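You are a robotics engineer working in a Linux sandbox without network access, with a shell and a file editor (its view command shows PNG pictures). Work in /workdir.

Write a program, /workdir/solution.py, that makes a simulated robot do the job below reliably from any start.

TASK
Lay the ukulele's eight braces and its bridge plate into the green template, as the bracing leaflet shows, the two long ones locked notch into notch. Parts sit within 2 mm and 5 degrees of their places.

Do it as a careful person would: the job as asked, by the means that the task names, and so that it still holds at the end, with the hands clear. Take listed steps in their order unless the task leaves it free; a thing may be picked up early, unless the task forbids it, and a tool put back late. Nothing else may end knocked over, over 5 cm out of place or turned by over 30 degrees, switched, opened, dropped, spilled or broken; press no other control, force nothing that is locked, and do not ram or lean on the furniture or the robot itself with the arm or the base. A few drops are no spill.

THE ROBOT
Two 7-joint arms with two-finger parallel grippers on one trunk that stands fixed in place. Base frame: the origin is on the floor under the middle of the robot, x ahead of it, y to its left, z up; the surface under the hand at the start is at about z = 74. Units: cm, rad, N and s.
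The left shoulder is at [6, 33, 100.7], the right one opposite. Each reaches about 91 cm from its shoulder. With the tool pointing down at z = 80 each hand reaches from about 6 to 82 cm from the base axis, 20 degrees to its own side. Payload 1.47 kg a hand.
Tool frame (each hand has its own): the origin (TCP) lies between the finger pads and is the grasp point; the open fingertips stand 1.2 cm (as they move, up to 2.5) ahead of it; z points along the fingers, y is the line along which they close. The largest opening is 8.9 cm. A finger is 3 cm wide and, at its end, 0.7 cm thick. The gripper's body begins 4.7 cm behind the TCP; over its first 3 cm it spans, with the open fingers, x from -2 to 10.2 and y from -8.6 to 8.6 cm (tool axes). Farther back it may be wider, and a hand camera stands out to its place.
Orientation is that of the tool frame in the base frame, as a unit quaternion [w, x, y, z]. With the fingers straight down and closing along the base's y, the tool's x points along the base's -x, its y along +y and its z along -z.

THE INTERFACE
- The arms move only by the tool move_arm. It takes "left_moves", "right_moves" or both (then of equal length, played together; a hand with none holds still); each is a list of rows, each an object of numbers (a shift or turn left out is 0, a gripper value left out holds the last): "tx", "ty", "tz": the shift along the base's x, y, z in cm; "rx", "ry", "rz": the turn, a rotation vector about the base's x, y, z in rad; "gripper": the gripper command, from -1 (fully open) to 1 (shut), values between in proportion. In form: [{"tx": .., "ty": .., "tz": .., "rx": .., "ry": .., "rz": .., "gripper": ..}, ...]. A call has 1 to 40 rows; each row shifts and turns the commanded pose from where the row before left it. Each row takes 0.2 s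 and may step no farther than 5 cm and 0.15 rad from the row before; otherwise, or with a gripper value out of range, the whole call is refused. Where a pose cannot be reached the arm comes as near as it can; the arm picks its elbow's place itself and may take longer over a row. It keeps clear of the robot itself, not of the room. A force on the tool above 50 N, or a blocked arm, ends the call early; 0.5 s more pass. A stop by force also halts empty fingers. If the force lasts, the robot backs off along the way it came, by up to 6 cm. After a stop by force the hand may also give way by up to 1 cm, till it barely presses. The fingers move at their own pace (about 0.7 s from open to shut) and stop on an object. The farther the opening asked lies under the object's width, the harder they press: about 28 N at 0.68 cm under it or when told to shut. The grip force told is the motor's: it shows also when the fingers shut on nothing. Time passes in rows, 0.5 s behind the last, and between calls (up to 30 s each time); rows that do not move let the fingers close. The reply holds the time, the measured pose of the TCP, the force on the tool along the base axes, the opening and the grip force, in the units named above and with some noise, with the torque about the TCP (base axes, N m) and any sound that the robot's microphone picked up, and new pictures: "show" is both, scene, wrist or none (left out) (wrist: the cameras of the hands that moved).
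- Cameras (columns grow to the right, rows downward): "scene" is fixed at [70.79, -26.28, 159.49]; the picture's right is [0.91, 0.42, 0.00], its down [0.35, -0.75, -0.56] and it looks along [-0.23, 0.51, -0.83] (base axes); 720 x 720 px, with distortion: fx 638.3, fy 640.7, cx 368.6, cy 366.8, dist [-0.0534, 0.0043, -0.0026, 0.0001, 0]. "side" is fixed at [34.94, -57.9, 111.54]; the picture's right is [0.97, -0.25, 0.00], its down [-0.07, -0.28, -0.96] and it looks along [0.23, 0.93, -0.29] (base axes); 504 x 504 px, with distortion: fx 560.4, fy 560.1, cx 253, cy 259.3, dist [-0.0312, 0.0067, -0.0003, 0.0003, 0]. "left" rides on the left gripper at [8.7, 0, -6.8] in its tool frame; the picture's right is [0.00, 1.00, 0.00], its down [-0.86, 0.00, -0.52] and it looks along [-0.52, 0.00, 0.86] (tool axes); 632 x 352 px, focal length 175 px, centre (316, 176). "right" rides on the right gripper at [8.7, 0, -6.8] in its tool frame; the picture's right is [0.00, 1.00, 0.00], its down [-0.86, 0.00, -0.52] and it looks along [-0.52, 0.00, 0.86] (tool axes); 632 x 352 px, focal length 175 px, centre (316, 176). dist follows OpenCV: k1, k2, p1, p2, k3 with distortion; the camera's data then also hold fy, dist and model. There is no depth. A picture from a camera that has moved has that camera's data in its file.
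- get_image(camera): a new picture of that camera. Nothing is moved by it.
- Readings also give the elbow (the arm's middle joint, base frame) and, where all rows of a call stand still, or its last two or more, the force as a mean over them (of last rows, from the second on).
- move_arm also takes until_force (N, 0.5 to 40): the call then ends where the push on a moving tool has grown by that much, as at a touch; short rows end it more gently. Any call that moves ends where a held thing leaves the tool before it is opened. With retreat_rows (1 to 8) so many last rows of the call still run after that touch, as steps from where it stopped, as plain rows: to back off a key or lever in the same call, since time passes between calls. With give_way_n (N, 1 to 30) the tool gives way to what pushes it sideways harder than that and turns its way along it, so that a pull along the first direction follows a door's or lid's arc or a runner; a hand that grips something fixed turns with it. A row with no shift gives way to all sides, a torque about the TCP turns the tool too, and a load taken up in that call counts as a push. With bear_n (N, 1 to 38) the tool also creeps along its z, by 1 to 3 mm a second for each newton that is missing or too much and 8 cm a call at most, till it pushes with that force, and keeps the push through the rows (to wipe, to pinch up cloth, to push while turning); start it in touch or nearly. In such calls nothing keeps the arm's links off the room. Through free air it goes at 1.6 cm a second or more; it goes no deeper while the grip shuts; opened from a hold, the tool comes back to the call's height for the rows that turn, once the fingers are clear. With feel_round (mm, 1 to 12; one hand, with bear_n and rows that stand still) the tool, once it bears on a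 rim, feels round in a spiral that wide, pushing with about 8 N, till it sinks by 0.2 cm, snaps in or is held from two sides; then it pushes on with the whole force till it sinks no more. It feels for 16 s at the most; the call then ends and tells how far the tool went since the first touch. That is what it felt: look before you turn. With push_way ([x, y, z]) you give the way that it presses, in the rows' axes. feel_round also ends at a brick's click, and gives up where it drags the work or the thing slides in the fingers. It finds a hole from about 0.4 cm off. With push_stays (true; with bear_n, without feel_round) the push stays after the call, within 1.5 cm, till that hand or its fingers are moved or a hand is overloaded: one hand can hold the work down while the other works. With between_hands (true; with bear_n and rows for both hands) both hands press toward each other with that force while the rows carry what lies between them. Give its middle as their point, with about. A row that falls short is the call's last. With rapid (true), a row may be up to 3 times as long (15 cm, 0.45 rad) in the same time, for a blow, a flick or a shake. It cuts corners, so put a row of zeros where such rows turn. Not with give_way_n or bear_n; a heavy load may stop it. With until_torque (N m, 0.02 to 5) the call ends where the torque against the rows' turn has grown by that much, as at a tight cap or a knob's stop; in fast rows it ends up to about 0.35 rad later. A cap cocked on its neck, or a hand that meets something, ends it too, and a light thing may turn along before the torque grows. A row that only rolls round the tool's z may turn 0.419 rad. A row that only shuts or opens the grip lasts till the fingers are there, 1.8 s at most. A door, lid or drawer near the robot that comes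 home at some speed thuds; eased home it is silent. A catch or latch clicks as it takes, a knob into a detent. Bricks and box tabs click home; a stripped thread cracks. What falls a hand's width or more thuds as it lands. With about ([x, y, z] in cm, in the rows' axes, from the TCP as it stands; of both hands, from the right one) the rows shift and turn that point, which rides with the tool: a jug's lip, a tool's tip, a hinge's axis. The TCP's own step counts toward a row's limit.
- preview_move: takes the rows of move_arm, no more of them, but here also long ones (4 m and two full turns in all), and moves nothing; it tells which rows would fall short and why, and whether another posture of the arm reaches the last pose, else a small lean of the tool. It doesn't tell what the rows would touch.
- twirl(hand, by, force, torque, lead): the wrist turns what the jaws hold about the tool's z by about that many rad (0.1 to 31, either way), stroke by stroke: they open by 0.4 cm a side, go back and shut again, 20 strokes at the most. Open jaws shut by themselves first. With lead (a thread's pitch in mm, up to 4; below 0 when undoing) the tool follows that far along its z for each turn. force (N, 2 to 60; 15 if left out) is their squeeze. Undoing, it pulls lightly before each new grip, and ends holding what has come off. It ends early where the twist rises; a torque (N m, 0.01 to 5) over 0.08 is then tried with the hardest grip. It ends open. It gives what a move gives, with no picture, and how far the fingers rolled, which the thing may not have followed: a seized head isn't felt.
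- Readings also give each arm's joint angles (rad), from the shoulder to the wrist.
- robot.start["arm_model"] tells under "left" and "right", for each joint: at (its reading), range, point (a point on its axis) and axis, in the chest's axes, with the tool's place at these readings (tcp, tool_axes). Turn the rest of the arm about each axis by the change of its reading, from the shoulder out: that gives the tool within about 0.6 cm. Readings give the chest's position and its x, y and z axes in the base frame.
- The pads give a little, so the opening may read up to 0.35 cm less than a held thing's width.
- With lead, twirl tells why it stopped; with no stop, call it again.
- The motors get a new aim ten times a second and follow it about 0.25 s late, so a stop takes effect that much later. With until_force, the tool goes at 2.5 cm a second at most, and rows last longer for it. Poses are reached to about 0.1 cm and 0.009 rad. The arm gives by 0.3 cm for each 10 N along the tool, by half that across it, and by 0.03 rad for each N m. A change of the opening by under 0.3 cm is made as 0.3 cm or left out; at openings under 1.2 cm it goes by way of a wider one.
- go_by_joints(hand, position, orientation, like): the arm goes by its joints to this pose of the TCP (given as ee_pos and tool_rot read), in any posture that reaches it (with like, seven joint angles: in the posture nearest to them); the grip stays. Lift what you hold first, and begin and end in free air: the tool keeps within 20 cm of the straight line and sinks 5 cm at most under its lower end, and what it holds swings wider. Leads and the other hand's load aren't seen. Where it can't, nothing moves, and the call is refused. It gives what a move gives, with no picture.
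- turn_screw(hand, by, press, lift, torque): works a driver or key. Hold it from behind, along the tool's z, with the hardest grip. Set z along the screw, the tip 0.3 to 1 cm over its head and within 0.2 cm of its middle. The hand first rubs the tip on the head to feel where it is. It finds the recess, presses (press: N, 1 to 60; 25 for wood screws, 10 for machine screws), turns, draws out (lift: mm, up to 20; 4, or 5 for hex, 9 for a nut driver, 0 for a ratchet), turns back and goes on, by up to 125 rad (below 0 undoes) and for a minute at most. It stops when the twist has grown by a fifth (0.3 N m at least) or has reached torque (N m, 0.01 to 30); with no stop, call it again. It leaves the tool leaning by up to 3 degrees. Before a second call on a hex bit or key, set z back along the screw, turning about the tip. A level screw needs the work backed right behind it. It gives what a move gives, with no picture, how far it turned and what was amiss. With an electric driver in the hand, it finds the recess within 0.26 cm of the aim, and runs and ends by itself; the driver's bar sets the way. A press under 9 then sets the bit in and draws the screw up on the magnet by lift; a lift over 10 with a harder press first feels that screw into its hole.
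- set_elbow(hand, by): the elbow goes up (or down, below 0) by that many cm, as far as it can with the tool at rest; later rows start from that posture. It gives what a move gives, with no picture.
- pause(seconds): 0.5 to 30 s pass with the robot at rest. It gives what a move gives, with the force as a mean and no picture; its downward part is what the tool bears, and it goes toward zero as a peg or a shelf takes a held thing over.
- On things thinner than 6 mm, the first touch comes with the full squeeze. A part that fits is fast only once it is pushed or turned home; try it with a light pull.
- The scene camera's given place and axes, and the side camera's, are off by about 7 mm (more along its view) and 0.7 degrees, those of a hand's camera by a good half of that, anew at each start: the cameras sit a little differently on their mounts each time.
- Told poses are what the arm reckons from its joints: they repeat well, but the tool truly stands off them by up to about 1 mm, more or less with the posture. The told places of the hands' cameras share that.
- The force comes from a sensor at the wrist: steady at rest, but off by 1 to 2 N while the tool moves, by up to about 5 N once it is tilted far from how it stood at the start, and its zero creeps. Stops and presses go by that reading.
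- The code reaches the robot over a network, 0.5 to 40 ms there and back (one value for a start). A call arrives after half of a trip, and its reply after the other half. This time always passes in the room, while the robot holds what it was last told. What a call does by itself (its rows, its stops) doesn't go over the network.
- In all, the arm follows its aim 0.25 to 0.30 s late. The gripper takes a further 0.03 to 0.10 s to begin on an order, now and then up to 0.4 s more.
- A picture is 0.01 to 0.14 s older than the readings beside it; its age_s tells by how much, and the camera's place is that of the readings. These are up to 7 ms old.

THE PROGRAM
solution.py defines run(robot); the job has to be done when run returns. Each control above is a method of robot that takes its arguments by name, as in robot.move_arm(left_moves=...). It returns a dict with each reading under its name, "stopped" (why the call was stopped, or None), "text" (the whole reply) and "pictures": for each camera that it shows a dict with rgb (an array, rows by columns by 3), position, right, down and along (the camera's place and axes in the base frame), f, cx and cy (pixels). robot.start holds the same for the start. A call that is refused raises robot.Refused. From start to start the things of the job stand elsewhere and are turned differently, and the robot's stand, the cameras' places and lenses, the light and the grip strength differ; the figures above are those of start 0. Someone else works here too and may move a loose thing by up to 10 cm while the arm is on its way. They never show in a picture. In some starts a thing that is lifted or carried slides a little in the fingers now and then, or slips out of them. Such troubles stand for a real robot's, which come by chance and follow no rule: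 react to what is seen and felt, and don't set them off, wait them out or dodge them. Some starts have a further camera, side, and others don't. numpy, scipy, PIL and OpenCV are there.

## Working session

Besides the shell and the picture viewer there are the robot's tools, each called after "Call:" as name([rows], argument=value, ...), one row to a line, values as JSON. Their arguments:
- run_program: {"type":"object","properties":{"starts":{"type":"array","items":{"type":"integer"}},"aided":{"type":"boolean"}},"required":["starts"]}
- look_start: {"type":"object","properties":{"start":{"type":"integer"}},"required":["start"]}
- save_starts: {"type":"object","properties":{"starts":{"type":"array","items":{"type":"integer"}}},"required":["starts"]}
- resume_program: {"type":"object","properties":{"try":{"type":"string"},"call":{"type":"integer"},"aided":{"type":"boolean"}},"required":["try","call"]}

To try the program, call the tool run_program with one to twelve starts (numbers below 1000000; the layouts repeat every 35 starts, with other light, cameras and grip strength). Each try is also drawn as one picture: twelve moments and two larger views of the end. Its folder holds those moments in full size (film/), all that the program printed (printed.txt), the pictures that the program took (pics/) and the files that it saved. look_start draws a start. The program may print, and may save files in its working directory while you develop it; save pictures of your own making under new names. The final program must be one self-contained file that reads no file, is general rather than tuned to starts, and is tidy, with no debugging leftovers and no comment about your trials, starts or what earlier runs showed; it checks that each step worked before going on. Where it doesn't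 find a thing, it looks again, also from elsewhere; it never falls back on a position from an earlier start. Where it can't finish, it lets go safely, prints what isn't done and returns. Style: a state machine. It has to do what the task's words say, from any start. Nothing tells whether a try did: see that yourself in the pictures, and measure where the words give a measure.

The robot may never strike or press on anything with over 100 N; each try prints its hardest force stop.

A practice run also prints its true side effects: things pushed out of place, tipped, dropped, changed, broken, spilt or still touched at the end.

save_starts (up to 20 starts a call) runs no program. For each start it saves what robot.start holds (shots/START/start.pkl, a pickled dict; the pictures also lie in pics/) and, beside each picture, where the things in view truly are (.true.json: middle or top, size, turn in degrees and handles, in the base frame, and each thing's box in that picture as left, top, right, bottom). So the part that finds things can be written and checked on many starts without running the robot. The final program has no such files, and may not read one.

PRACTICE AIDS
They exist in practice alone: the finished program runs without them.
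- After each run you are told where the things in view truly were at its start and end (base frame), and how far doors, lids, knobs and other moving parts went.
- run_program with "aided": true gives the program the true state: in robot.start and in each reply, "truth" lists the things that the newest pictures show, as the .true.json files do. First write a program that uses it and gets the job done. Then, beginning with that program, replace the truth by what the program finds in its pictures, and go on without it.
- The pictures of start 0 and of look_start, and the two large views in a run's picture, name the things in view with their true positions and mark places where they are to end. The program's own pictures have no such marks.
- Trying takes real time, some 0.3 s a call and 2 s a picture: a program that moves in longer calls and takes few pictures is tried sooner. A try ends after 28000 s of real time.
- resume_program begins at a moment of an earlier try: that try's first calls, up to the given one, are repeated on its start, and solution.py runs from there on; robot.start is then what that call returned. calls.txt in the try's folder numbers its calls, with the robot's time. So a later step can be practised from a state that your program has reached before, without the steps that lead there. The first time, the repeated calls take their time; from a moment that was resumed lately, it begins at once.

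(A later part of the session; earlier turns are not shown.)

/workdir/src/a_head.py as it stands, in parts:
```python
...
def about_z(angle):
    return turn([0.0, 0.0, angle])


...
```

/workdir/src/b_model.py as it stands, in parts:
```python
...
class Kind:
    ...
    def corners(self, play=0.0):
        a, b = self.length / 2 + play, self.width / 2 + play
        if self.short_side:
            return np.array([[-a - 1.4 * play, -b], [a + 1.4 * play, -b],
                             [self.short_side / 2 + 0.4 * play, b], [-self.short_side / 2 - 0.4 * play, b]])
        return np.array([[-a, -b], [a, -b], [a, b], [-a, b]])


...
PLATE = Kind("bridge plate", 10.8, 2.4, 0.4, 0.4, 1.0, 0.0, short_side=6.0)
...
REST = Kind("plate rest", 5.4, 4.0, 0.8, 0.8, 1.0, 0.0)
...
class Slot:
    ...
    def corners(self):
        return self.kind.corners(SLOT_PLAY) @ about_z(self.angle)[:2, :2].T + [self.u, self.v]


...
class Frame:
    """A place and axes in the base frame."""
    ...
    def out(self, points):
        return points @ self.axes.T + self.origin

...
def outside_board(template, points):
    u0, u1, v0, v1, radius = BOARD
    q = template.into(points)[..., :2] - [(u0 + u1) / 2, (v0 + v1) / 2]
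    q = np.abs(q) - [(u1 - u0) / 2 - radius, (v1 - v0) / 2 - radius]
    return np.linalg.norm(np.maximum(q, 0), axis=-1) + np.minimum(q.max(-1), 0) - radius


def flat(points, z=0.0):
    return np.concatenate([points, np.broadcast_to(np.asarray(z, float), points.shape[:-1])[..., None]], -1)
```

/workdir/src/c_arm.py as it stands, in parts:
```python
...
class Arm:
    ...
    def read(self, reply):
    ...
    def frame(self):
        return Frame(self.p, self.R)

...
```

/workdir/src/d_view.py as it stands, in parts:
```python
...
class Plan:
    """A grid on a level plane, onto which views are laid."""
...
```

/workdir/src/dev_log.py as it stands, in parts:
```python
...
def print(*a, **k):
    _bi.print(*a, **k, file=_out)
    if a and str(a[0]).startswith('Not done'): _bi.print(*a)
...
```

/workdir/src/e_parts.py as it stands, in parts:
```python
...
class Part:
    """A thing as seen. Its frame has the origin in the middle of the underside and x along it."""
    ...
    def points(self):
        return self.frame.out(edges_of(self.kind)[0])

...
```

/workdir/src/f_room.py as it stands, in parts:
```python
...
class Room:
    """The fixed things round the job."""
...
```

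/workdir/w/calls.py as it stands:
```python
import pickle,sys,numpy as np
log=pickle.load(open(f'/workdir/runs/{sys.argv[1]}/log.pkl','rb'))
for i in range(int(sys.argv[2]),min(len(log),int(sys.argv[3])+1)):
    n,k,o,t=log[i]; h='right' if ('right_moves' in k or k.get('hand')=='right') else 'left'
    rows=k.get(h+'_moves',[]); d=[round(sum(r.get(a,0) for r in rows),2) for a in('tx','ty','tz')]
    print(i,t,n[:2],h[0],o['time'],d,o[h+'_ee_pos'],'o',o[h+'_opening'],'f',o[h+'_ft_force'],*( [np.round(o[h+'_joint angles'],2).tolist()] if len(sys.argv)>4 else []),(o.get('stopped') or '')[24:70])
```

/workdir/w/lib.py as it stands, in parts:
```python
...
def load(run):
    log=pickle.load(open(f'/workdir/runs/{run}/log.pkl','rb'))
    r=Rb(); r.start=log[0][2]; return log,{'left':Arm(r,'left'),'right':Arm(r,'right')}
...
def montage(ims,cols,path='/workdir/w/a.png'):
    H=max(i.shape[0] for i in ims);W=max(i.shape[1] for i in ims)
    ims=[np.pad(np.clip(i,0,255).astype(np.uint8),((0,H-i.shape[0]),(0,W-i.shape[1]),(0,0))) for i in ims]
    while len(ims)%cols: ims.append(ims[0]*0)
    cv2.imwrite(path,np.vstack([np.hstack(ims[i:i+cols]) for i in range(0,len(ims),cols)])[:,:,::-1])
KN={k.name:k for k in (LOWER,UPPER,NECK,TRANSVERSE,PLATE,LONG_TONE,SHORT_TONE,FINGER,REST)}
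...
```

Call:
run_program(starts=[10,7,22,1], aided=true)

```text
start 10: the program ran to its end; ended at 368 s after 189 calls; force stops 0; side effects: none; picture: runs/016_start10/film.png
truly, at the start (base frame, cm): lower cross brace middle [59.9, 59.1, 74.7], turned -6.0 degrees; upper cross brace middle [63.2, 54.8, 74.7], turned 5.0 degrees; transverse bar middle [59.5, 50.7, 74.8], turned -1.0 degrees; neck brace middle [56.6, 46.5, 74.4], turned -5.0 degrees; long tone bar middle [45.8, 2.5, 74.6], turned 14.0 degrees; short tone bar middle [46.0, 23.4, 74.6], turned -84.0 degrees; finger brace middle [65.7, 2.5, 74.5], turned 29.0 degrees; finger brace middle [74.9, 4.1, 74.5], turned -173.0 degrees; bridge plate middle [68.5, -7.8, 75.0], turned 2.0 degrees; white plug middle [52.0, -18.4, 74.5], turned 90.0 degrees; white plug middle [52.0, -22.6, 74.5], turned 90.0 degrees; plate rest middle [68.5, -7.8, 74.4], turned -88.0 degrees; white lead middle [62.0, -20.5, 74.2]; yellow plug middle [48.9, -32.0, 74.5], turned 0.0 degrees; yellow plug middle [53.1, -32.0, 74.5], turned 0.0 degrees
truly, at the end (base frame, cm): lower cross brace middle [63.4, 24.2, 76.6], turned -45.0 degrees; upper cross brace middle [60.6, 24.2, 76.6], turned -135.0 degrees; transverse bar middle [59.5, 50.7, 74.8], turned -1.0 degrees; neck brace middle [56.6, 46.5, 74.4], turned -5.0 degrees; long tone bar middle [45.8, 2.5, 74.6], turned 14.0 degrees; short tone bar middle [46.0, 23.4, 74.6], turned -84.0 degrees; finger brace middle [65.7, 2.5, 74.5], turned 29.0 degrees; finger brace middle [74.9, 4.1, 74.5], turned -173.0 degrees; bridge plate middle [68.5, -7.8, 75.0], turned 2.0 degrees; yellow lead middle [51.0, -41.0, 74.2]; yellow plug middle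 [48.9, -32.0, 74.5], turned 0.0 degrees; yellow plug middle [53.1, -32.0, 74.5], turned 0.0 degrees; white plug middle [52.0, -22.6, 74.5], turned 90.0 degrees; white plug middle [52.0, -18.4, 74.5], turned 90.0 degrees; bracing leaflet middle [88.3, 27.7, 87.3], turned -90.0 degrees; white lead middle [62.0, -20.5, 74.2]

start 7: the program ran to its end; ended at 371 s after 191 calls; force stops 0; side effects: none; picture: runs/016_start7/film.png
truly, at the start (base frame, cm): lower cross brace middle [65.0, 62.6, 74.7], turned 179.0 degrees; upper cross brace middle [52.0, 59.6, 74.7], turned 180.0 degrees; transverse bar middle [40.5, 43.8, 74.8], turned 37.0 degrees; neck brace middle [58.7, 52.6, 74.4], turned -27.0 degrees; long tone bar middle [38.8, 8.6, 74.6], turned -27.0 degrees; short tone bar middle [74.0, -0.3, 74.6], turned 140.0 degrees; finger brace middle [49.4, 7.8, 74.5], turned 108.0 degrees; finger brace middle [51.3, 2.9, 74.5], turned 158.0 degrees; bridge plate middle [64.9, 3.9, 75.0], turned -3.0 degrees; white plug middle [52.0, -13.4, 74.5], turned 90.0 degrees; white plug middle [52.0, -17.6, 74.5], turned 90.0 degrees; plate rest middle [64.9, 3.9, 74.4], turned -93.0 degrees; white lead middle [62.0, -15.5, 74.2]; yellow plug middle [48.9, -27.0, 74.5], turned 0.0 degrees; yellow plug middle [53.1, -27.0, 74.5], turned 0.0 degrees
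truly, at the end (base frame, cm): lower cross brace middle [63.7, 29.5, 76.6], turned -45.0 degrees; upper cross brace middle [60.6, 29.2, 77.0], turned -135.0 degrees; transverse bar middle [40.5, 43.8, 74.8], turned 37.0 degrees; neck brace middle [58.7, 52.6, 74.4], turned -27.0 degrees; long tone bar middle [38.8, 8.6, 74.6], turned -27.0 degrees; short tone bar middle [74.0, -0.3, 74.6], turned 140.0 degrees; finger brace middle [49.4, 7.8, 74.5], turned 108.0 degrees; finger brace middle [51.3, 2.9, 74.5], turned 158.0 degrees; bridge plate middle [64.9, 3.9, 75.0], turned -3.0 degrees; yellow lead middle [51.0, -36.0, 74.2]; yellow plug middle [48.9, -27.0, 74.5], turned 0.0 degrees; yellow plug middle [53.1, -27.0, 74.5], turned 0.0 degrees; white plug middle [52.0, -17.6, 74.5], turned 90.0 degrees; bracing leaflet middle [86.1, 27.5, 87.3], turned -91.0 degrees; white plug middle [52.0, -13.4, 74.5], turned 90.0 degrees; white lead middle [62.0, -15.5, 74.2]

start 22: the program ran to its end; ended at 369 s after 197 calls; force stops 0; side effects: none; picture: runs/016_start22/film.png
truly, at the start (base frame, cm): lower cross brace middle [50.5, 58.2, 74.7], turned -175.0 degrees; upper cross brace middle [60.1, 54.2, 74.7], turned 1.0 degrees; transverse bar middle [76.7, 50.7, 74.8], turned 1.0 degrees; neck brace middle [60.5, 49.7, 74.4], turned -165.0 degrees; long tone bar middle [57.6, 2.1, 74.6], turned 11.0 degrees; short tone bar middle [79.2, -3.5, 74.6], turned 117.0 degrees; finger brace middle [41.8, 7.1, 74.5], turned 179.0 degrees; finger brace middle [52.6, -7.7, 74.5], turned 133.0 degrees; bridge plate middle [63.7, -7.3, 75.0], turned -9.0 degrees; white plug middle [52.0, -18.4, 74.5], turned 90.0 degrees; white plug middle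 [52.0, -22.6, 74.5], turned 90.0 degrees; plate rest middle [63.7, -7.3, 74.4], turned -99.0 degrees; white lead middle [62.0, -20.4, 74.2]; yellow plug middle [48.9, -31.9, 74.5], turned 0.0 degrees
truly, at the end (base frame, cm): lower cross brace middle [62.5, 23.8, 77.0], turned -45.0 degrees; upper cross brace middle [59.7, 23.8, 77.0], turned -135.0 degrees; transverse bar middle [76.7, 50.7, 74.8], turned 1.0 degrees; neck brace middle [60.5, 49.7, 74.4], turned -165.0 degrees; long tone bar middle [57.6, 2.1, 74.6], turned 11.0 degrees; short tone bar middle [79.2, -3.5, 74.6], turned 117.0 degrees; finger brace middle [41.8, 7.1, 74.5], turned 179.0 degrees; finger brace middle [52.6, -7.7, 74.5], turned 133.0 degrees; bridge plate middle [63.7, -7.3, 75.0], turned -9.0 degrees; yellow lead middle [51.1, -41.0, 74.2]; yellow plug middle [48.9, -31.9, 74.5], turned 0.0 degrees; yellow plug middle [53.1, -31.9, 74.5], turned 0.0 degrees; white plug middle [52.0, -22.6, 74.5], turned 90.0 degrees; white plug middle [52.0, -18.4, 74.5], turned 90.0 degrees; bracing leaflet middle [88.4, 24.5, 87.3], turned -90.0 degrees; white lead middle [62.0, -20.4, 74.2]

start 1: the program ran to its end; ended at 368 s after 191 calls; force stops 0; side effects: none; picture: runs/016_start1/film.png
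truly, at the start (base frame, cm): lower cross brace middle [66.9, 58.4, 74.7], turned 2.0 degrees; upper cross brace middle [60.4, 55.1, 74.7], turned 3.0 degrees; transverse bar middle [56.6, 51.8, 74.8], turned -3.0 degrees; neck brace middle [61.5, 47.5, 74.4], turned -9.0 degrees; long tone bar middle [74.4, -10.1, 74.6], turned 85.0 degrees; short tone bar middle [36.6, 5.1, 74.6], turned -138.0 degrees; finger brace middle [36.3, 17.3, 74.5], turned 21.0 degrees; finger brace middle [47.0, -8.8, 74.5], turned 41.0 degrees; bridge plate middle [57.3, -6.6, 75.0], turned -1.0 degrees; plate rest middle [57.3, -6.6, 74.4], turned -91.0 degrees; white plug middle [52.0, -18.4, 74.5], turned 90.0 degrees; white plug middle [52.0, -22.6, 74.5], turned 90.0 degrees; white lead middle [62.0, -20.4, 74.2]
truly, at the end (base frame, cm): lower cross brace middle [63.5, 24.7, 77.0], turned -46.0 degrees; upper cross brace middle [59.5, 23.0, 77.6], turned -134.0 degrees; transverse bar middle [56.6, 51.8, 74.8], turned -3.0 degrees; neck brace middle [61.5, 47.5, 74.4], turned -9.0 degrees; long tone bar middle [74.4, -10.1, 74.6], turned 85.0 degrees; short tone bar middle [36.6, 5.1, 74.6], turned -138.0 degrees; finger brace middle [36.3, 17.3, 74.5], turned 21.0 degrees; finger brace middle [47.0, -8.8, 74.5], turned 41.0 degrees; bridge plate middle [57.3, -6.6, 75.0], turned -1.0 degrees; yellow lead middle [51.1, -41.0, 74.2]; yellow plug middle [48.9, -31.9, 74.5], turned 0.0 degrees; yellow plug middle [53.1, -31.9, 74.5], turned 0.0 degrees; white plug middle [52.0, -22.6, 74.5], turned 90.0 degrees; white plug middle [52.0, -18.4, 74.5], turned 90.0 degrees; bracing leaflet middle [87.2, 25.7, 87.3], turned -88.0 degrees; white lead middle [62.0, -20.4, 74.2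]
```

```bash
cd /workdir; for s in 10 7 22 1; do echo == $s; grep -A8 -E 'HELD upper' runs/016_start$s/dev.txt | grep -v -E 'HELD|SEEN' | sed -E 's/A [^|]*\| //; s/C [^|]*\| //; s/again \[[^]]*\]//; s/E [^ ]* [^ ]* /E /' | cut -c1-240;  done
```

```text
== 10
a -0.55 -0.17 1.95 F-1,0,2 | B0 -0.48 0.35 1.80 F-1,-0,-0 | D0 0.16 0.13 1.72 F-1,-0,-0 | K 0.06 0.11 0.73 F-1,-1,-0 | L 0.06 0.08 -0.07 F0,-4,4 | E -0.08 F2,-6,7 | T [(0, 76.6), (0, 76.6)] 
   (0.0, 0.0) a -0.54 -0.15 2.04 F-0,0,2 | B0 -0.49 0.30 1.89 F-0,-0,-0 | D0 -0.09 0.04 1.84 F-2,-1,-0 | K -0.19 0.04 0.92 F-2,-0,-0 | L -0.20 -0.00 0.00 F-1,-3,2 | E -0.01 F2,-6,7 | T [(0, 76.6), (0, 76.6)] 
   (0.08, 0.0) a -0.52 -0.09 2.07 F-1,0,2 | B0 -0.47 0.33 1.92 F-1,-0,0 | D0 0.16 0.14 1.90 F-2,-0,-1 | K 0.06 0.13 0.88 F-2,-1,0 | L 0.05 0.13 -0.03 F-1,-0,2 | E -0.03 F0,-3,7 | T [(0, 76.6), (0, 76.6)] 
   (0.04, 0.0) a -0.59 -0.13 2.04 F-1,0,2 | B0 -0.47 0.12 1.91 F-0,-1,-0 | D0 -0.07 -0.08 1.84 F-2,1,-0 | K -0.17 -0.04 0.88 F-2,0,1 | L -0.18 -0.03 -0.05 F-1,0,2 | E -0.06 F0,-1,7 | T [(0, 76.6), (0, 76.6)] 
   (0.04, -0.05) a -0.59 -0.21 2.08 F-1,0,2 | B1 -0.50 0.39 1.96 F-1,-2,0 | D0 0.24 0.20 1.93 F-2,-1,-1 | K 0.12 0.18 0.87 F-2,-2,0 | L 0.13 0.15 -0.01 F-1,-4,3 | E -0.02 F0,-6,7 | T [(0, 76.6), (0, 76.6)] 
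   (0.0, 0.0) a -0.55 -0.14 2.02 F-1,0,2 | B0 -0.50 0.27 1.85 F-0,-0,-0 | D0 0.15 -0.00 1.81 F-1,0,-1 | K 0.07 0.05 0.75 F-2,-1,1 | L 0.04 0.02 0.01 F-1,-1,3 | E 0.01 F1,-4,8 | T [(0, 76.6), (0, 76.6)] 
   (0.08, 0.0) a -0.59 -0.16 2.04 F-1,0,2 | B0 -0.56 0.13 1.90 F-0,-0,-0 | D0 0.35 -0.10 1.84 F-1,0,-0 | K 0.25 -0.08 0.76 F-1,0,0 | L 0.24 -0.08 -0.02 F-1,-1,2 | E -0.03 F0,-3,7 | T [(0, 76.6), (1, 76.6)] 
   (0.04, 0.0) a -0.57 -0.16 2.10 F-0,0,2 | B1 -0.51 0.40 1.96 F-1,-2,1 | D0 0.08 0.23 1.91 F-2,-2,-1 | K -0.03 0.22 0.92 F-1,-4,1 | L -0.05 0.13 0.07 F-0,-6,2 | E -0.01 F2,-9,7 | T [(0, 76.6), (0, 76.6)] 
== 7
a -0.58 -0.12 2.00 F0,1,1 | B0 -0.52 0.22 1.90 F0,-1,0 | D0 0.22 0.02 1.88 F-1,-0,-0 | K 0.09 0.02 0.74 F-2,-1,0 | L 0.08 0.01 -0.06 F-1,-2,2 | E -0.07 F1,-4,7 | T [(0, 76.6), (0, 76.6)] 
   (0.0, 0.0) a -0.55 -0.09 1.97 F-0,-0,2 | B0 -0.51 0.06 1.82 F-0,-2,0 | D0 0.27 -0.09 1.82 F-1,-1,-1 | K 0.18 -0.07 0.77 F-2,-0,0 | L 0.17 -0.09 -0.02 F-0,-1,3 | E -0.03 F1,-3,7 | T [(0, 76.6), (0, 76.6)] 
   (0.08, 0.0) a -0.58 -0.19 2.03 F-0,-0,2 | B0 -0.50 0.21 1.91 F0,-1,1 | D0 0.06 0.01 1.85 F-1,0,1 | K -0.04 0.03 0.94 F-0,-1,2 | L -0.09 0.08 0.48 F1,-1,4 | E 0.45 F3,-2,7 | T [(49, 76.6), (2, 77.0)] 
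   (0.04, 0.0) a -0.58 -0.17 2.00 F-1,-0,2 | B0 -0.56 0.34 1.82 F-0,-1,0 | D0 0.38 0.13 1.76 F-1,-1,-0 | K 0.33 0.13 0.76 F-2,-1,0 | L 0.29 0.21 0.50 F0,-2,4 | E 0.49 F1,-2,7 | T [(89, 76.6), (61, 77.1)] 
   (0.04, -0.05) a -0.60 -0.21 1.59 F0,-0,-0 | B0 -0.59 0.02 1.57 F-0,-2,1 | D0 0.15 -0.14 1.54 F-1,-0,-0 | K 0.09 -0.18 0.50 F-1,0,2 | L 0.09 -0.08 0.01 F0,1,3 | E 0.00 F2,-0,7 | T [(90, 76.6), (55, 79.8)] 
   (0.0, 0.0) a -0.55 -0.23 0.46 F0,-1,2 | B0 -0.52 -0.09 0.47 F-0,1,2 | D0 -0.53 -0.12 0.36 F-1,4,1 | K -0.53 -0.08 0.14 F6,-3,16 | L -0.48 -0.15 0.10 F2,2,4 | E 0.09 F4,1,7 | T [(41, 76.6), (1, 77.1)] 
   (0.08, 0.0) a -0.56 -0.07 1.27 F-1,-0,3 | B0 -0.54 0.06 1.25 F-1,-1,2 | D0 0.31 -0.14 1.11 F-2,0,0 | K 0.29 -0.10 0.10 F-1,3,2 | L 0.29 -0.07 -0.02 F1,1,4 | E -0.05 F2,-0,7 | T [(50, 76.6), (2, 77.0)] 
   (0.04, 0.0) a -0.52 -0.18 2.00 F-1,-0,2 | B0 -0.44 0.24 1.89 F-0,-0,-0 | D0 0.17 0.00 1.81 F-1,-0,-1 | K 0.08 0.02 0.73 F-1,-0,0 | L 0.09 0.04 -0.02 F-1,-1,3 | E -0.02 F1,-3,7 | T [(54, 76.6), (2, 77.0)] 
== 22
a -0.55 -0.18 1.94 F-0,-0,2 | B0 -0.58 0.17 1.84 F0,-1,1 | D0 0.29 -0.02 1.80 F-1,-0,-0 | K 0.19 -0.01 0.74 F-3,-0,0 | L 0.20 0.02 -0.04 F-2,-1,2 | E -0.04 F-0,-2,7 | T [(0, 76.6), (0, 76.6)] 
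   (0.0, 0.0) a -0.60 -0.09 2.02 F-0,-0,2 | B0 -0.60 0.11 1.84 F0,-0,1 | D0 0.11 -0.12 1.84 F-1,-0,0 | K 0.01 -0.13 0.80 F-1,-0,0 | L 0.00 -0.10 0.00 F-1,-1,3 | E 0.00 F0,-3,7 | T [(0, 76.6), (0, 76.6)] 
   (0.08, 0.0) a -0.55 -0.14 2.02 F-1,0,2 | B0 -0.62 0.23 1.88 F0,-2,1 | D0 0.03 -0.01 1.80 F-1,0,-0 | K -0.07 0.02 0.83 F-1,-0,0 | L -0.07 0.04 -0.01 F-0,-1,3 | E -0.01 F1,-2,7 | T [(0, 76.6), (0, 76.6)] 
   (0.04, 0.0) a -0.63 -0.20 1.95 F-0,-0,2 | B0 -0.65 0.09 1.82 F0,-0,1 | D0 0.33 -0.12 1.74 F-1,-0,1 | K 0.23 -0.13 0.76 F-1,-1,1 | L 0.22 -0.11 -0.01 F0,-1,3 | E -0.01 F1,-3,7 | T [(0, 76.6), (0, 76.6)] 
   (0.04, -0.05) a -0.60 -0.25 2.02 F-0,1,2 | B0 -0.63 0.05 1.83 F0,-1,0 | D0 0.04 -0.19 1.82 F-1,-0,0 | K -0.03 -0.23 0.75 F-1,-1,0 | L -0.06 -0.15 0.00 F0,-1,3 | E -0.00 F2,-2,7 | T [(0, 76.6), (0, 76.6)] 
   (0.0, 0.0) a -0.60 -0.21 1.91 F-0,-0,2 | B0 -0.58 0.05 1.80 F0,-1,1 | D0 0.40 -0.19 1.80 F-1,-0,-0 | K 0.33 -0.19 0.74 F-1,-0,0 | L 0.32 -0.13 -0.01 F-0,-1,3 | E -0.01 F2,-3,7 | T [(0, 76.6), (0, 76.6)] 
   (0.08, 0.0) a -0.48 -0.22 1.91 F0,-0,2 | B0 -0.58 0.23 1.80 F0,-2,1 | D0 -0.10 0.01 1.78 F-1,-0,-0 | K -0.20 0.02 0.78 F-1,-1,0 | L -0.23 0.06 -0.00 F-0,-1,3 | E -0.01 F2,-3,7 | T [(0, 76.6), (0, 76.6)] 
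   (0.04, 0.0) a -0.52 -0.16 2.00 F-0,1,2 | B0 -0.52 -0.13 2.01 F0,0,2 | D0 1.08 -0.37 1.76 F1,-0,1 | K 0.89 -0.32 0.76 F-0,0,1 | L 0.85 -0.28 0.35 F2,-0,4 | E 0.35 F2,-2,7 | T [(0, 77.0), (0, 77.0)] 
== 1
a -0.46 -0.17 2.00 F0,-0,2 | B0 -0.51 0.19 1.86 F1,-0,0 | D0 0.23 -0.01 1.76 F-1,0,-0 | K 0.15 -0.01 0.79 F-1,-0,0 | L 0.11 0.03 -0.06 F-1,-0,3 | E -0.06 F1,-3,7 | T [(0, 76.6), (0, 76.6)] 
   (0.0, 0.0) a -0.56 -0.23 2.15 F-1,0,3 | B0 -0.62 0.23 1.99 F0,-2,0 | D0 -0.06 0.04 1.94 F-1,-0,-0 | K -0.18 -0.01 0.96 F-1,-0,0 | L -0.19 0.02 0.01 F-1,-0,2 | E 0.01 F0,-3,7 | T [(0, 76.6), (0, 76.6)] 
   (0.08, 0.0) a -0.63 -0.20 2.09 F0,-0,2 | B0 -0.67 0.16 1.95 F0,-2,0 | D0 0.12 -0.04 1.84 F-1,-0,-0 | K 0.03 -0.05 0.87 F-2,-0,-0 | L 0.03 -0.06 0.01 F-1,-0,2 | E 0.00 F1,-3,7 | T [(0, 76.6), (0, 76.6)] 
   (0.04, 0.0) a -0.51 -0.16 2.03 F-0,-0,2 | B0 -0.53 0.25 1.88 F0,-1,0 | D0 0.33 0.03 1.85 F-1,-0,-0 | K 0.23 0.04 0.87 F-1,-0,-0 | L 0.22 0.06 -0.02 F-1,-1,3 | E -0.02 F-0,-3,7 | T [(0, 76.6), (0, 76.6)] 
   (0.04, -0.05) a -0.56 -0.20 1.99 F0,-0,1 | B0 -0.60 0.19 1.87 F0,-2,0 | D0 0.20 -0.05 1.81 F-1,-0,-0 | K 0.12 -0.03 0.81 F-1,-0,-0 | L 0.08 0.01 0.00 F-1,-1,3 | E 0.00 F1,-3,7 | T [(0, 76.6), (0, 76.6)] 
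   (0.0, 0.0) a -0.44 -0.08 1.74 F-0,0,2 | B0 -0.44 0.02 1.71 F1,-0,0 | D0 0.17 -0.23 1.62 F-1,0,0 | K 0.03 -0.05 1.35 F3,-4,13 | L 0.06 -0.07 1.52 F0,0,4 | E 1.51 F1,-1,7 | T [(4, 77.0), (62, 77.7)] 
   (0.08, 0.0) a -0.52 -0.19 2.08 F-0,0,2 | B0 -0.55 0.12 2.01 F-0,-0,1 | D1 1.03 -0.14 1.89 F0,-0,1 | K 0.94 -0.10 0.90 F-0,-0,2 | L 0.95 -0.09 0.14 F1,0,2 | E 0.01 F2,-2,8 | T [(7, 77.0), (90, 77.8)] 
   (0.04, 0.0) a -0.50 -0.14 1.95 F0,-0,3 | B1 -0.57 0.48 1.88 F0,-1,1 | D1 0.98 0.34 1.77 F0,-0,-0 | K 0.97 0.31 0.75 F0,-0,-0 | L 0.97 0.32 0.01 F1,-1,4 | E 0.01 F3,-2,7 | T [(8, 77.0), (135, 77.6)] 
```

```bash
cd /workdir; cat > w/lay.py <<'E'
exec(open('/workdir/w/p1.py').read().split("if __name__")[0])
if not os.path.exists('/workdir/w/layouts.pkl'):
    D={}
    for s in range(35):
        room,P=layout(s); D[s]=((room.template.origin,room.wall,room.leaflet.origin,room.leaflet.yaw),[(p.kind.name,p.frame.origin,p.frame.yaw) for p in P])
    pickle.dump(D,open('/workdir/w/layouts.pkl','wb'))
_D=pickle.load(open('/workdir/w/layouts.pkl','rb'))
def layout(s):
    (t,w,l,ly),P=_D[s%35]
    return Room(Frame(t,np.eye(3)),w,Frame(l,about_z(ly))),[Part(KN[n],Frame(o,about_z(y))) for n,o,y in P]
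def sketch(room,P,k=7,extra=()):
    im=np.full((85*k,62*k,3),120,np.uint8); px=lambda q: np.round(np.stack([(q[...,0]-28)*k,(room.wall+2-q[...,1])*k],-1)*16).astype(np.int32)
    g=Plan(28,90,room.wall-83,room.wall+2,0,1/k).points[::-1]; m=outside_board(room.template,g)<0; im[:m.shape[0],:m.shape[1]][m[:85*k,:62*k]]=(60,110,80)
    cv2.line(im,tuple(px(np.array([28,room.wall]))),tuple(px(np.array([90,room.wall]))),(0,0,0),1,shift=4)
    cv2.line(im,*[tuple(px(room.leaflet.out(np.array([0,y,0.])))) for y in(-21,21)],(255,255,255),2,shift=4)
    for p in sorted(P,key=lambda p:p.kind is not REST): cv2.fillConvexPoly(im,px(p.frame.out(flat(p.kind.corners()))),(120,40,30) if p.kind is PLATE else (180,150,90) if p.kind is REST else (255,230,170),cv2.LINE_AA,4)
    for q,c in extra:
        for a in px(q): cv2.circle(im,tuple(a),10,c,-1,shift=4)
    return im
E
python3 - <<'E'
exec(open('/workdir/w/lay.py').read())
ims=[]
for s in (2,3,8,11,13,19,21,30,32,27):
    room,P=layout(s); im=sketch(room,P,5); cv2.putText(im,str(s),(5,40),0,.7,(255,255,0),2); ims.append(im)
montage(ims,5)
E
```

```text
(no output)
```

View /workdir/w/a.png

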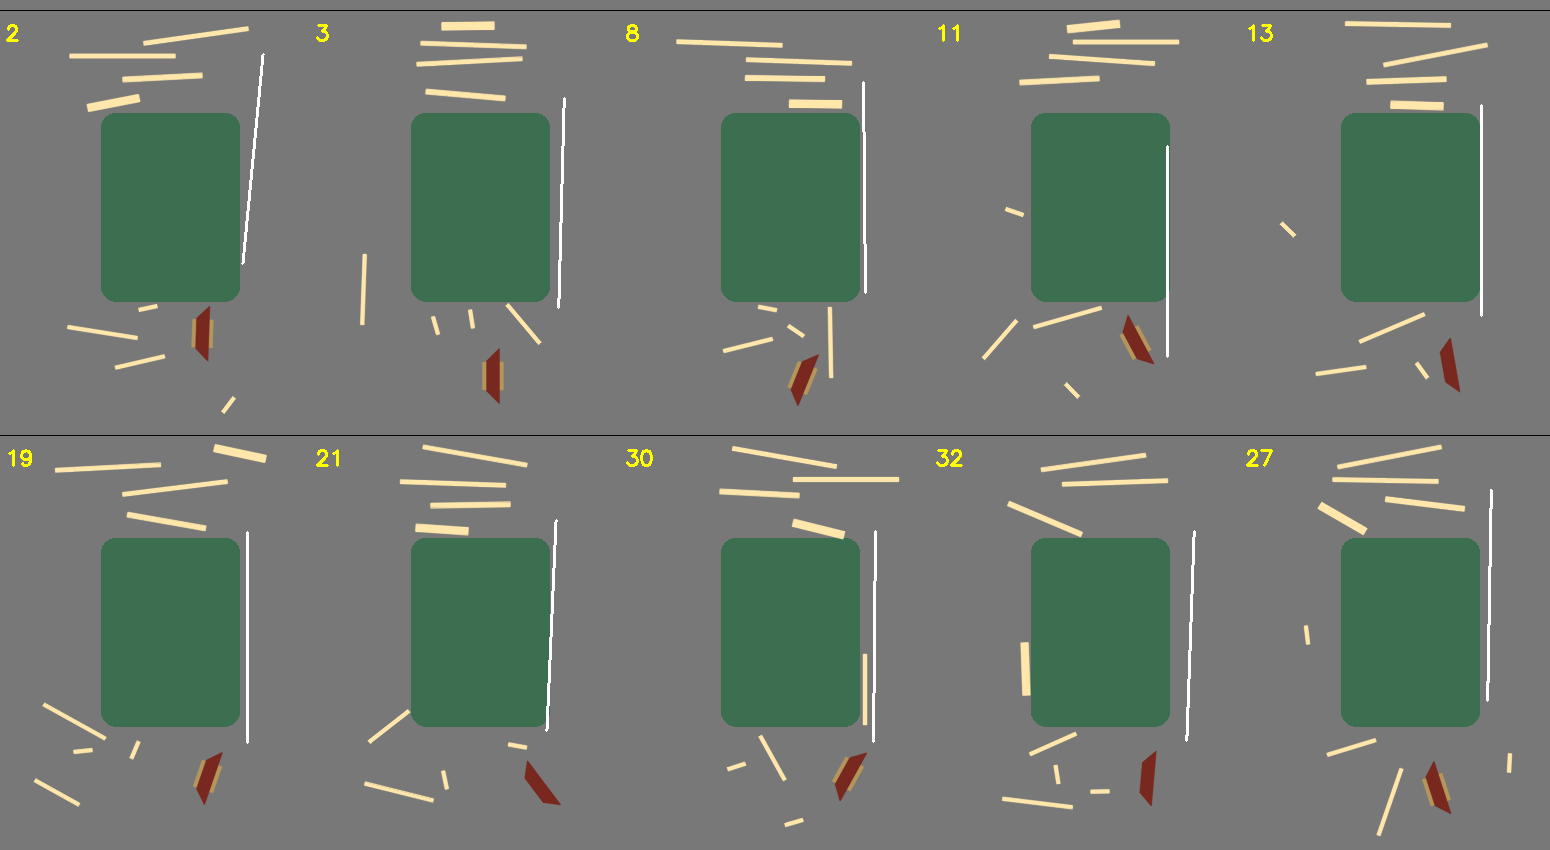

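```bash
cd /workdir; python3 - <<'E'
exec(open('/workdir/w/lib.py').read())
for run in ('015_start7','016_start7','014_start7','013_start7'):
    log,A=load(run); last=None; print(run)
    for i,l in enumerate(log):
        T=[(t['centre'],t['yaw']) for t in l[2].get('truth',[]) if 'neck' in t['name']]
        if T and l[2].get('pictures'):
            if T!=last: print('  ',prev if last else '',i,l[3],l[2]['time'],T,l[2]['left_ee_pos'])
            last=T; prev=(i,l[3],l[2]['time'])
E
python3 w/calls.py 015_start7 44 62 | cut -c1-110
```

```text
015_start7
    0  0.0 [([58.7, 52.6, 74.4], -27.0)] [36.08, 48.89, 102.76]
   (57, 'inspect', 116.5) 60 approach 123.5 [([48.8, 53.5, 74.4], -26.0)] [51.3, 59.55, 81.55]
016_start7
    0  0.0 [([58.7, 52.6, 74.4], -27.0)] [36.08, 48.89, 102.76]
014_start7
    0  0.0 [([58.7, 52.6, 74.4], -27.0)] [36.08, 48.89, 102.76]
   (105, 'approach', 194.4) 110 align 201.2 [([62.1, 44.4, 78.6], 0.0)] [62.18, 44.36, 81.02]
   (110, 'align', 201.2) 124 inspect 222.2 [([62.1, 44.4, 76.2], 0.0)] [56.96, 37.37, 83.6]
013_start7
    0  0.0 [([58.7, 52.6, 74.4], -27.0)] [36.08, 48.89, 102.76]
   (68, 'approach', 137.1) 73 align 144.1 [([62.1, 44.3, 78.7], 0.0)] [62.18, 44.29, 81.04]
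   (73, 'align', 144.1) 83 approach 161.3 [([61.9, 44.4, 76.2], 0.0)] [39.86, 43.25, 81.33]
44 insert mo l 93.8 [0.05, 0.02, -0.3] [62.84, 29.4, 79.97] o 0.68 f [0.0, 0.1, 0.0] 
45 insert mo l 95.9 [0.0, 0.0, -1.42] [62.88, 29.39, 79.3] o 0.68 f [0.0, 0.3, 0.8] and): the force on the too
46 insert mo l 98.4 [-0.56, -0.57, 0.0] [62.6, 29.13, 79.09] o 0.68 f [0.6, 0.8, 0.4] hand): the force on the 
47 insert mo l 101.2 [0.47, 0.47, 0.06] [63.04, 29.51, 79.08] o 0.68 f [0.2, 0.0, 3.4] 
48 insert mo l 103.7 [1.06, -1.06, 0.0] [63.44, 29.2, 78.9] o 0.72 f [-0.3, 0.4, 0.1] hand): the force on the 
49 insert mo l 105.8 [-0.08, 0.08, -0.22] [63.44, 29.23, 78.85] o 0.68 f [-3.3, 0.2, 7.6] 
50 release mo l 107.4 [0, 0, 0] [63.42, 29.21, 78.85] o 1.44 f [-0.2, 0.0, 0.2] 
51 release mo l 108.6 [0.0, 0.0, 4.5] [63.4, 29.26, 83.01] o 1.44 f [-0.2, 0.5, 0.0] 
52 press mo l 109.8 [1.16, -1.05, -1.36] [64.53, 28.22, 81.65] o 0.0 f [-0.3, 0.0, 0.1] 
53 press mo l 110.6 [0.0, 0.0, -1.2] [64.59, 28.21, 80.43] o 0.0 f [0.1, 0.0, -0.1] 
54 press mo l 112.7 [0.0, 0.0, -1.4] [64.58, 28.23, 79.78] o 0.0 f [0.1, -0.2, 0.6] and): the force on the too
55 press mo l 113.7 [0.0, 0.0, 4.5] [64.54, 28.21, 84.32] o 0.0 f [0.0, -0.2, 0.0] 
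56 inspect mo l 114.9 [-2.27, -7.61, 0.0] [62.24, 20.58, 84.24] o 0.0 f [-0.1, 0.2, 0.0] 
57 inspect mo l 116.5 [9.86, 9.93, 0.0] [72.13, 30.54, 84.27] o 0.0 f [0.3, -0.2, 0.2] 
58 approach mo l 117.3 [0.0, 0.0, 0.0] [72.1, 30.51, 84.26] o 0.0 f [0.2, -0.4, 0.2] 
59 approach go l 118.6 [0, 0, 0] [72.11, 30.55, 84.3] o 0.0 f [0.1, 0.1, 0.2] 
60 approach mo l 123.5 [-20.73, 29.09, -2.78] [51.3, 59.55, 81.55] o 1.86 f [0.1, 0.0, 0.2] 
61 take mo l 124.5 [0.18, 0.01, -2.3] [51.5, 59.58, 79.26] o 1.86 f [0.3, 0.2, 0.1] 
62 take mo l 126.1 [0.0, 0.0, -2.2] [51.5, 59.57, 77.02] o 1.86 f [-0.1, -0.1, 0.3] 
```

```bash
cd /workdir; ls; ls src w runs | head -120; wc -l src/*.py; cat build.sh
```

```text
build.sh
pics
runs
shots
solution.py
src
start0
w
runs:
003_start0
004_start0
005_start0
006_start0
007_start9
008_start9
009_start0
009_start11
009_start18
009_start3
009_start30
009_start4
009_start5
009_start6
010_start0
010_start1
011_start0
011_start1
012_start1
013_start0
013_start10
013_start12
013_start14
013_start22
013_start24
013_start4
013_start7
014_start1
014_start10
014_start14
014_start22
014_start24
014_start4
014_start5
014_start7
015_start1
015_start10
015_start22
015_start7
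016_start1
016_start10
016_start22
016_start7

src:
a_head.py
b_model.py
c_arm.py
d_view.py
dev_log.py
e_parts.py
f_room.py
g_plan.py
h_job.py
x_ins.py
x_probe.py
x_survey.py

w:
a.png
a.py
al.py
b.png
ba.pkl
ba.py
c.png
calls.py
cam.py
he.py
lay.py
layouts.pkl
lib.py
m0.png
m1.png
m2.png
m3.png
mont.py
p1.py
pics.py
show.py
t1.py
t2.py
t3.py
t4.py
t5.py
t6.py
t7.py
t8.py
t9.py
xbase.py
   40 src/a_head.py
  142 src/b_model.py
  174 src/c_arm.py
  218 src/d_view.py
   81 src/dev_log.py
  214 src/e_parts.py
   93 src/f_room.py
  223 src/g_plan.py
  414 src/h_job.py
   22 src/x_ins.py
   17 src/x_probe.py
   30 src/x_survey.py
 1668 total
#!/bin/sh
cd /workdir; cat src/[a-c]_*.py src/d_view.py src/[e-k]_*.py src/dev_log.py $1 > solution.py; python3 -c "import solution"
```

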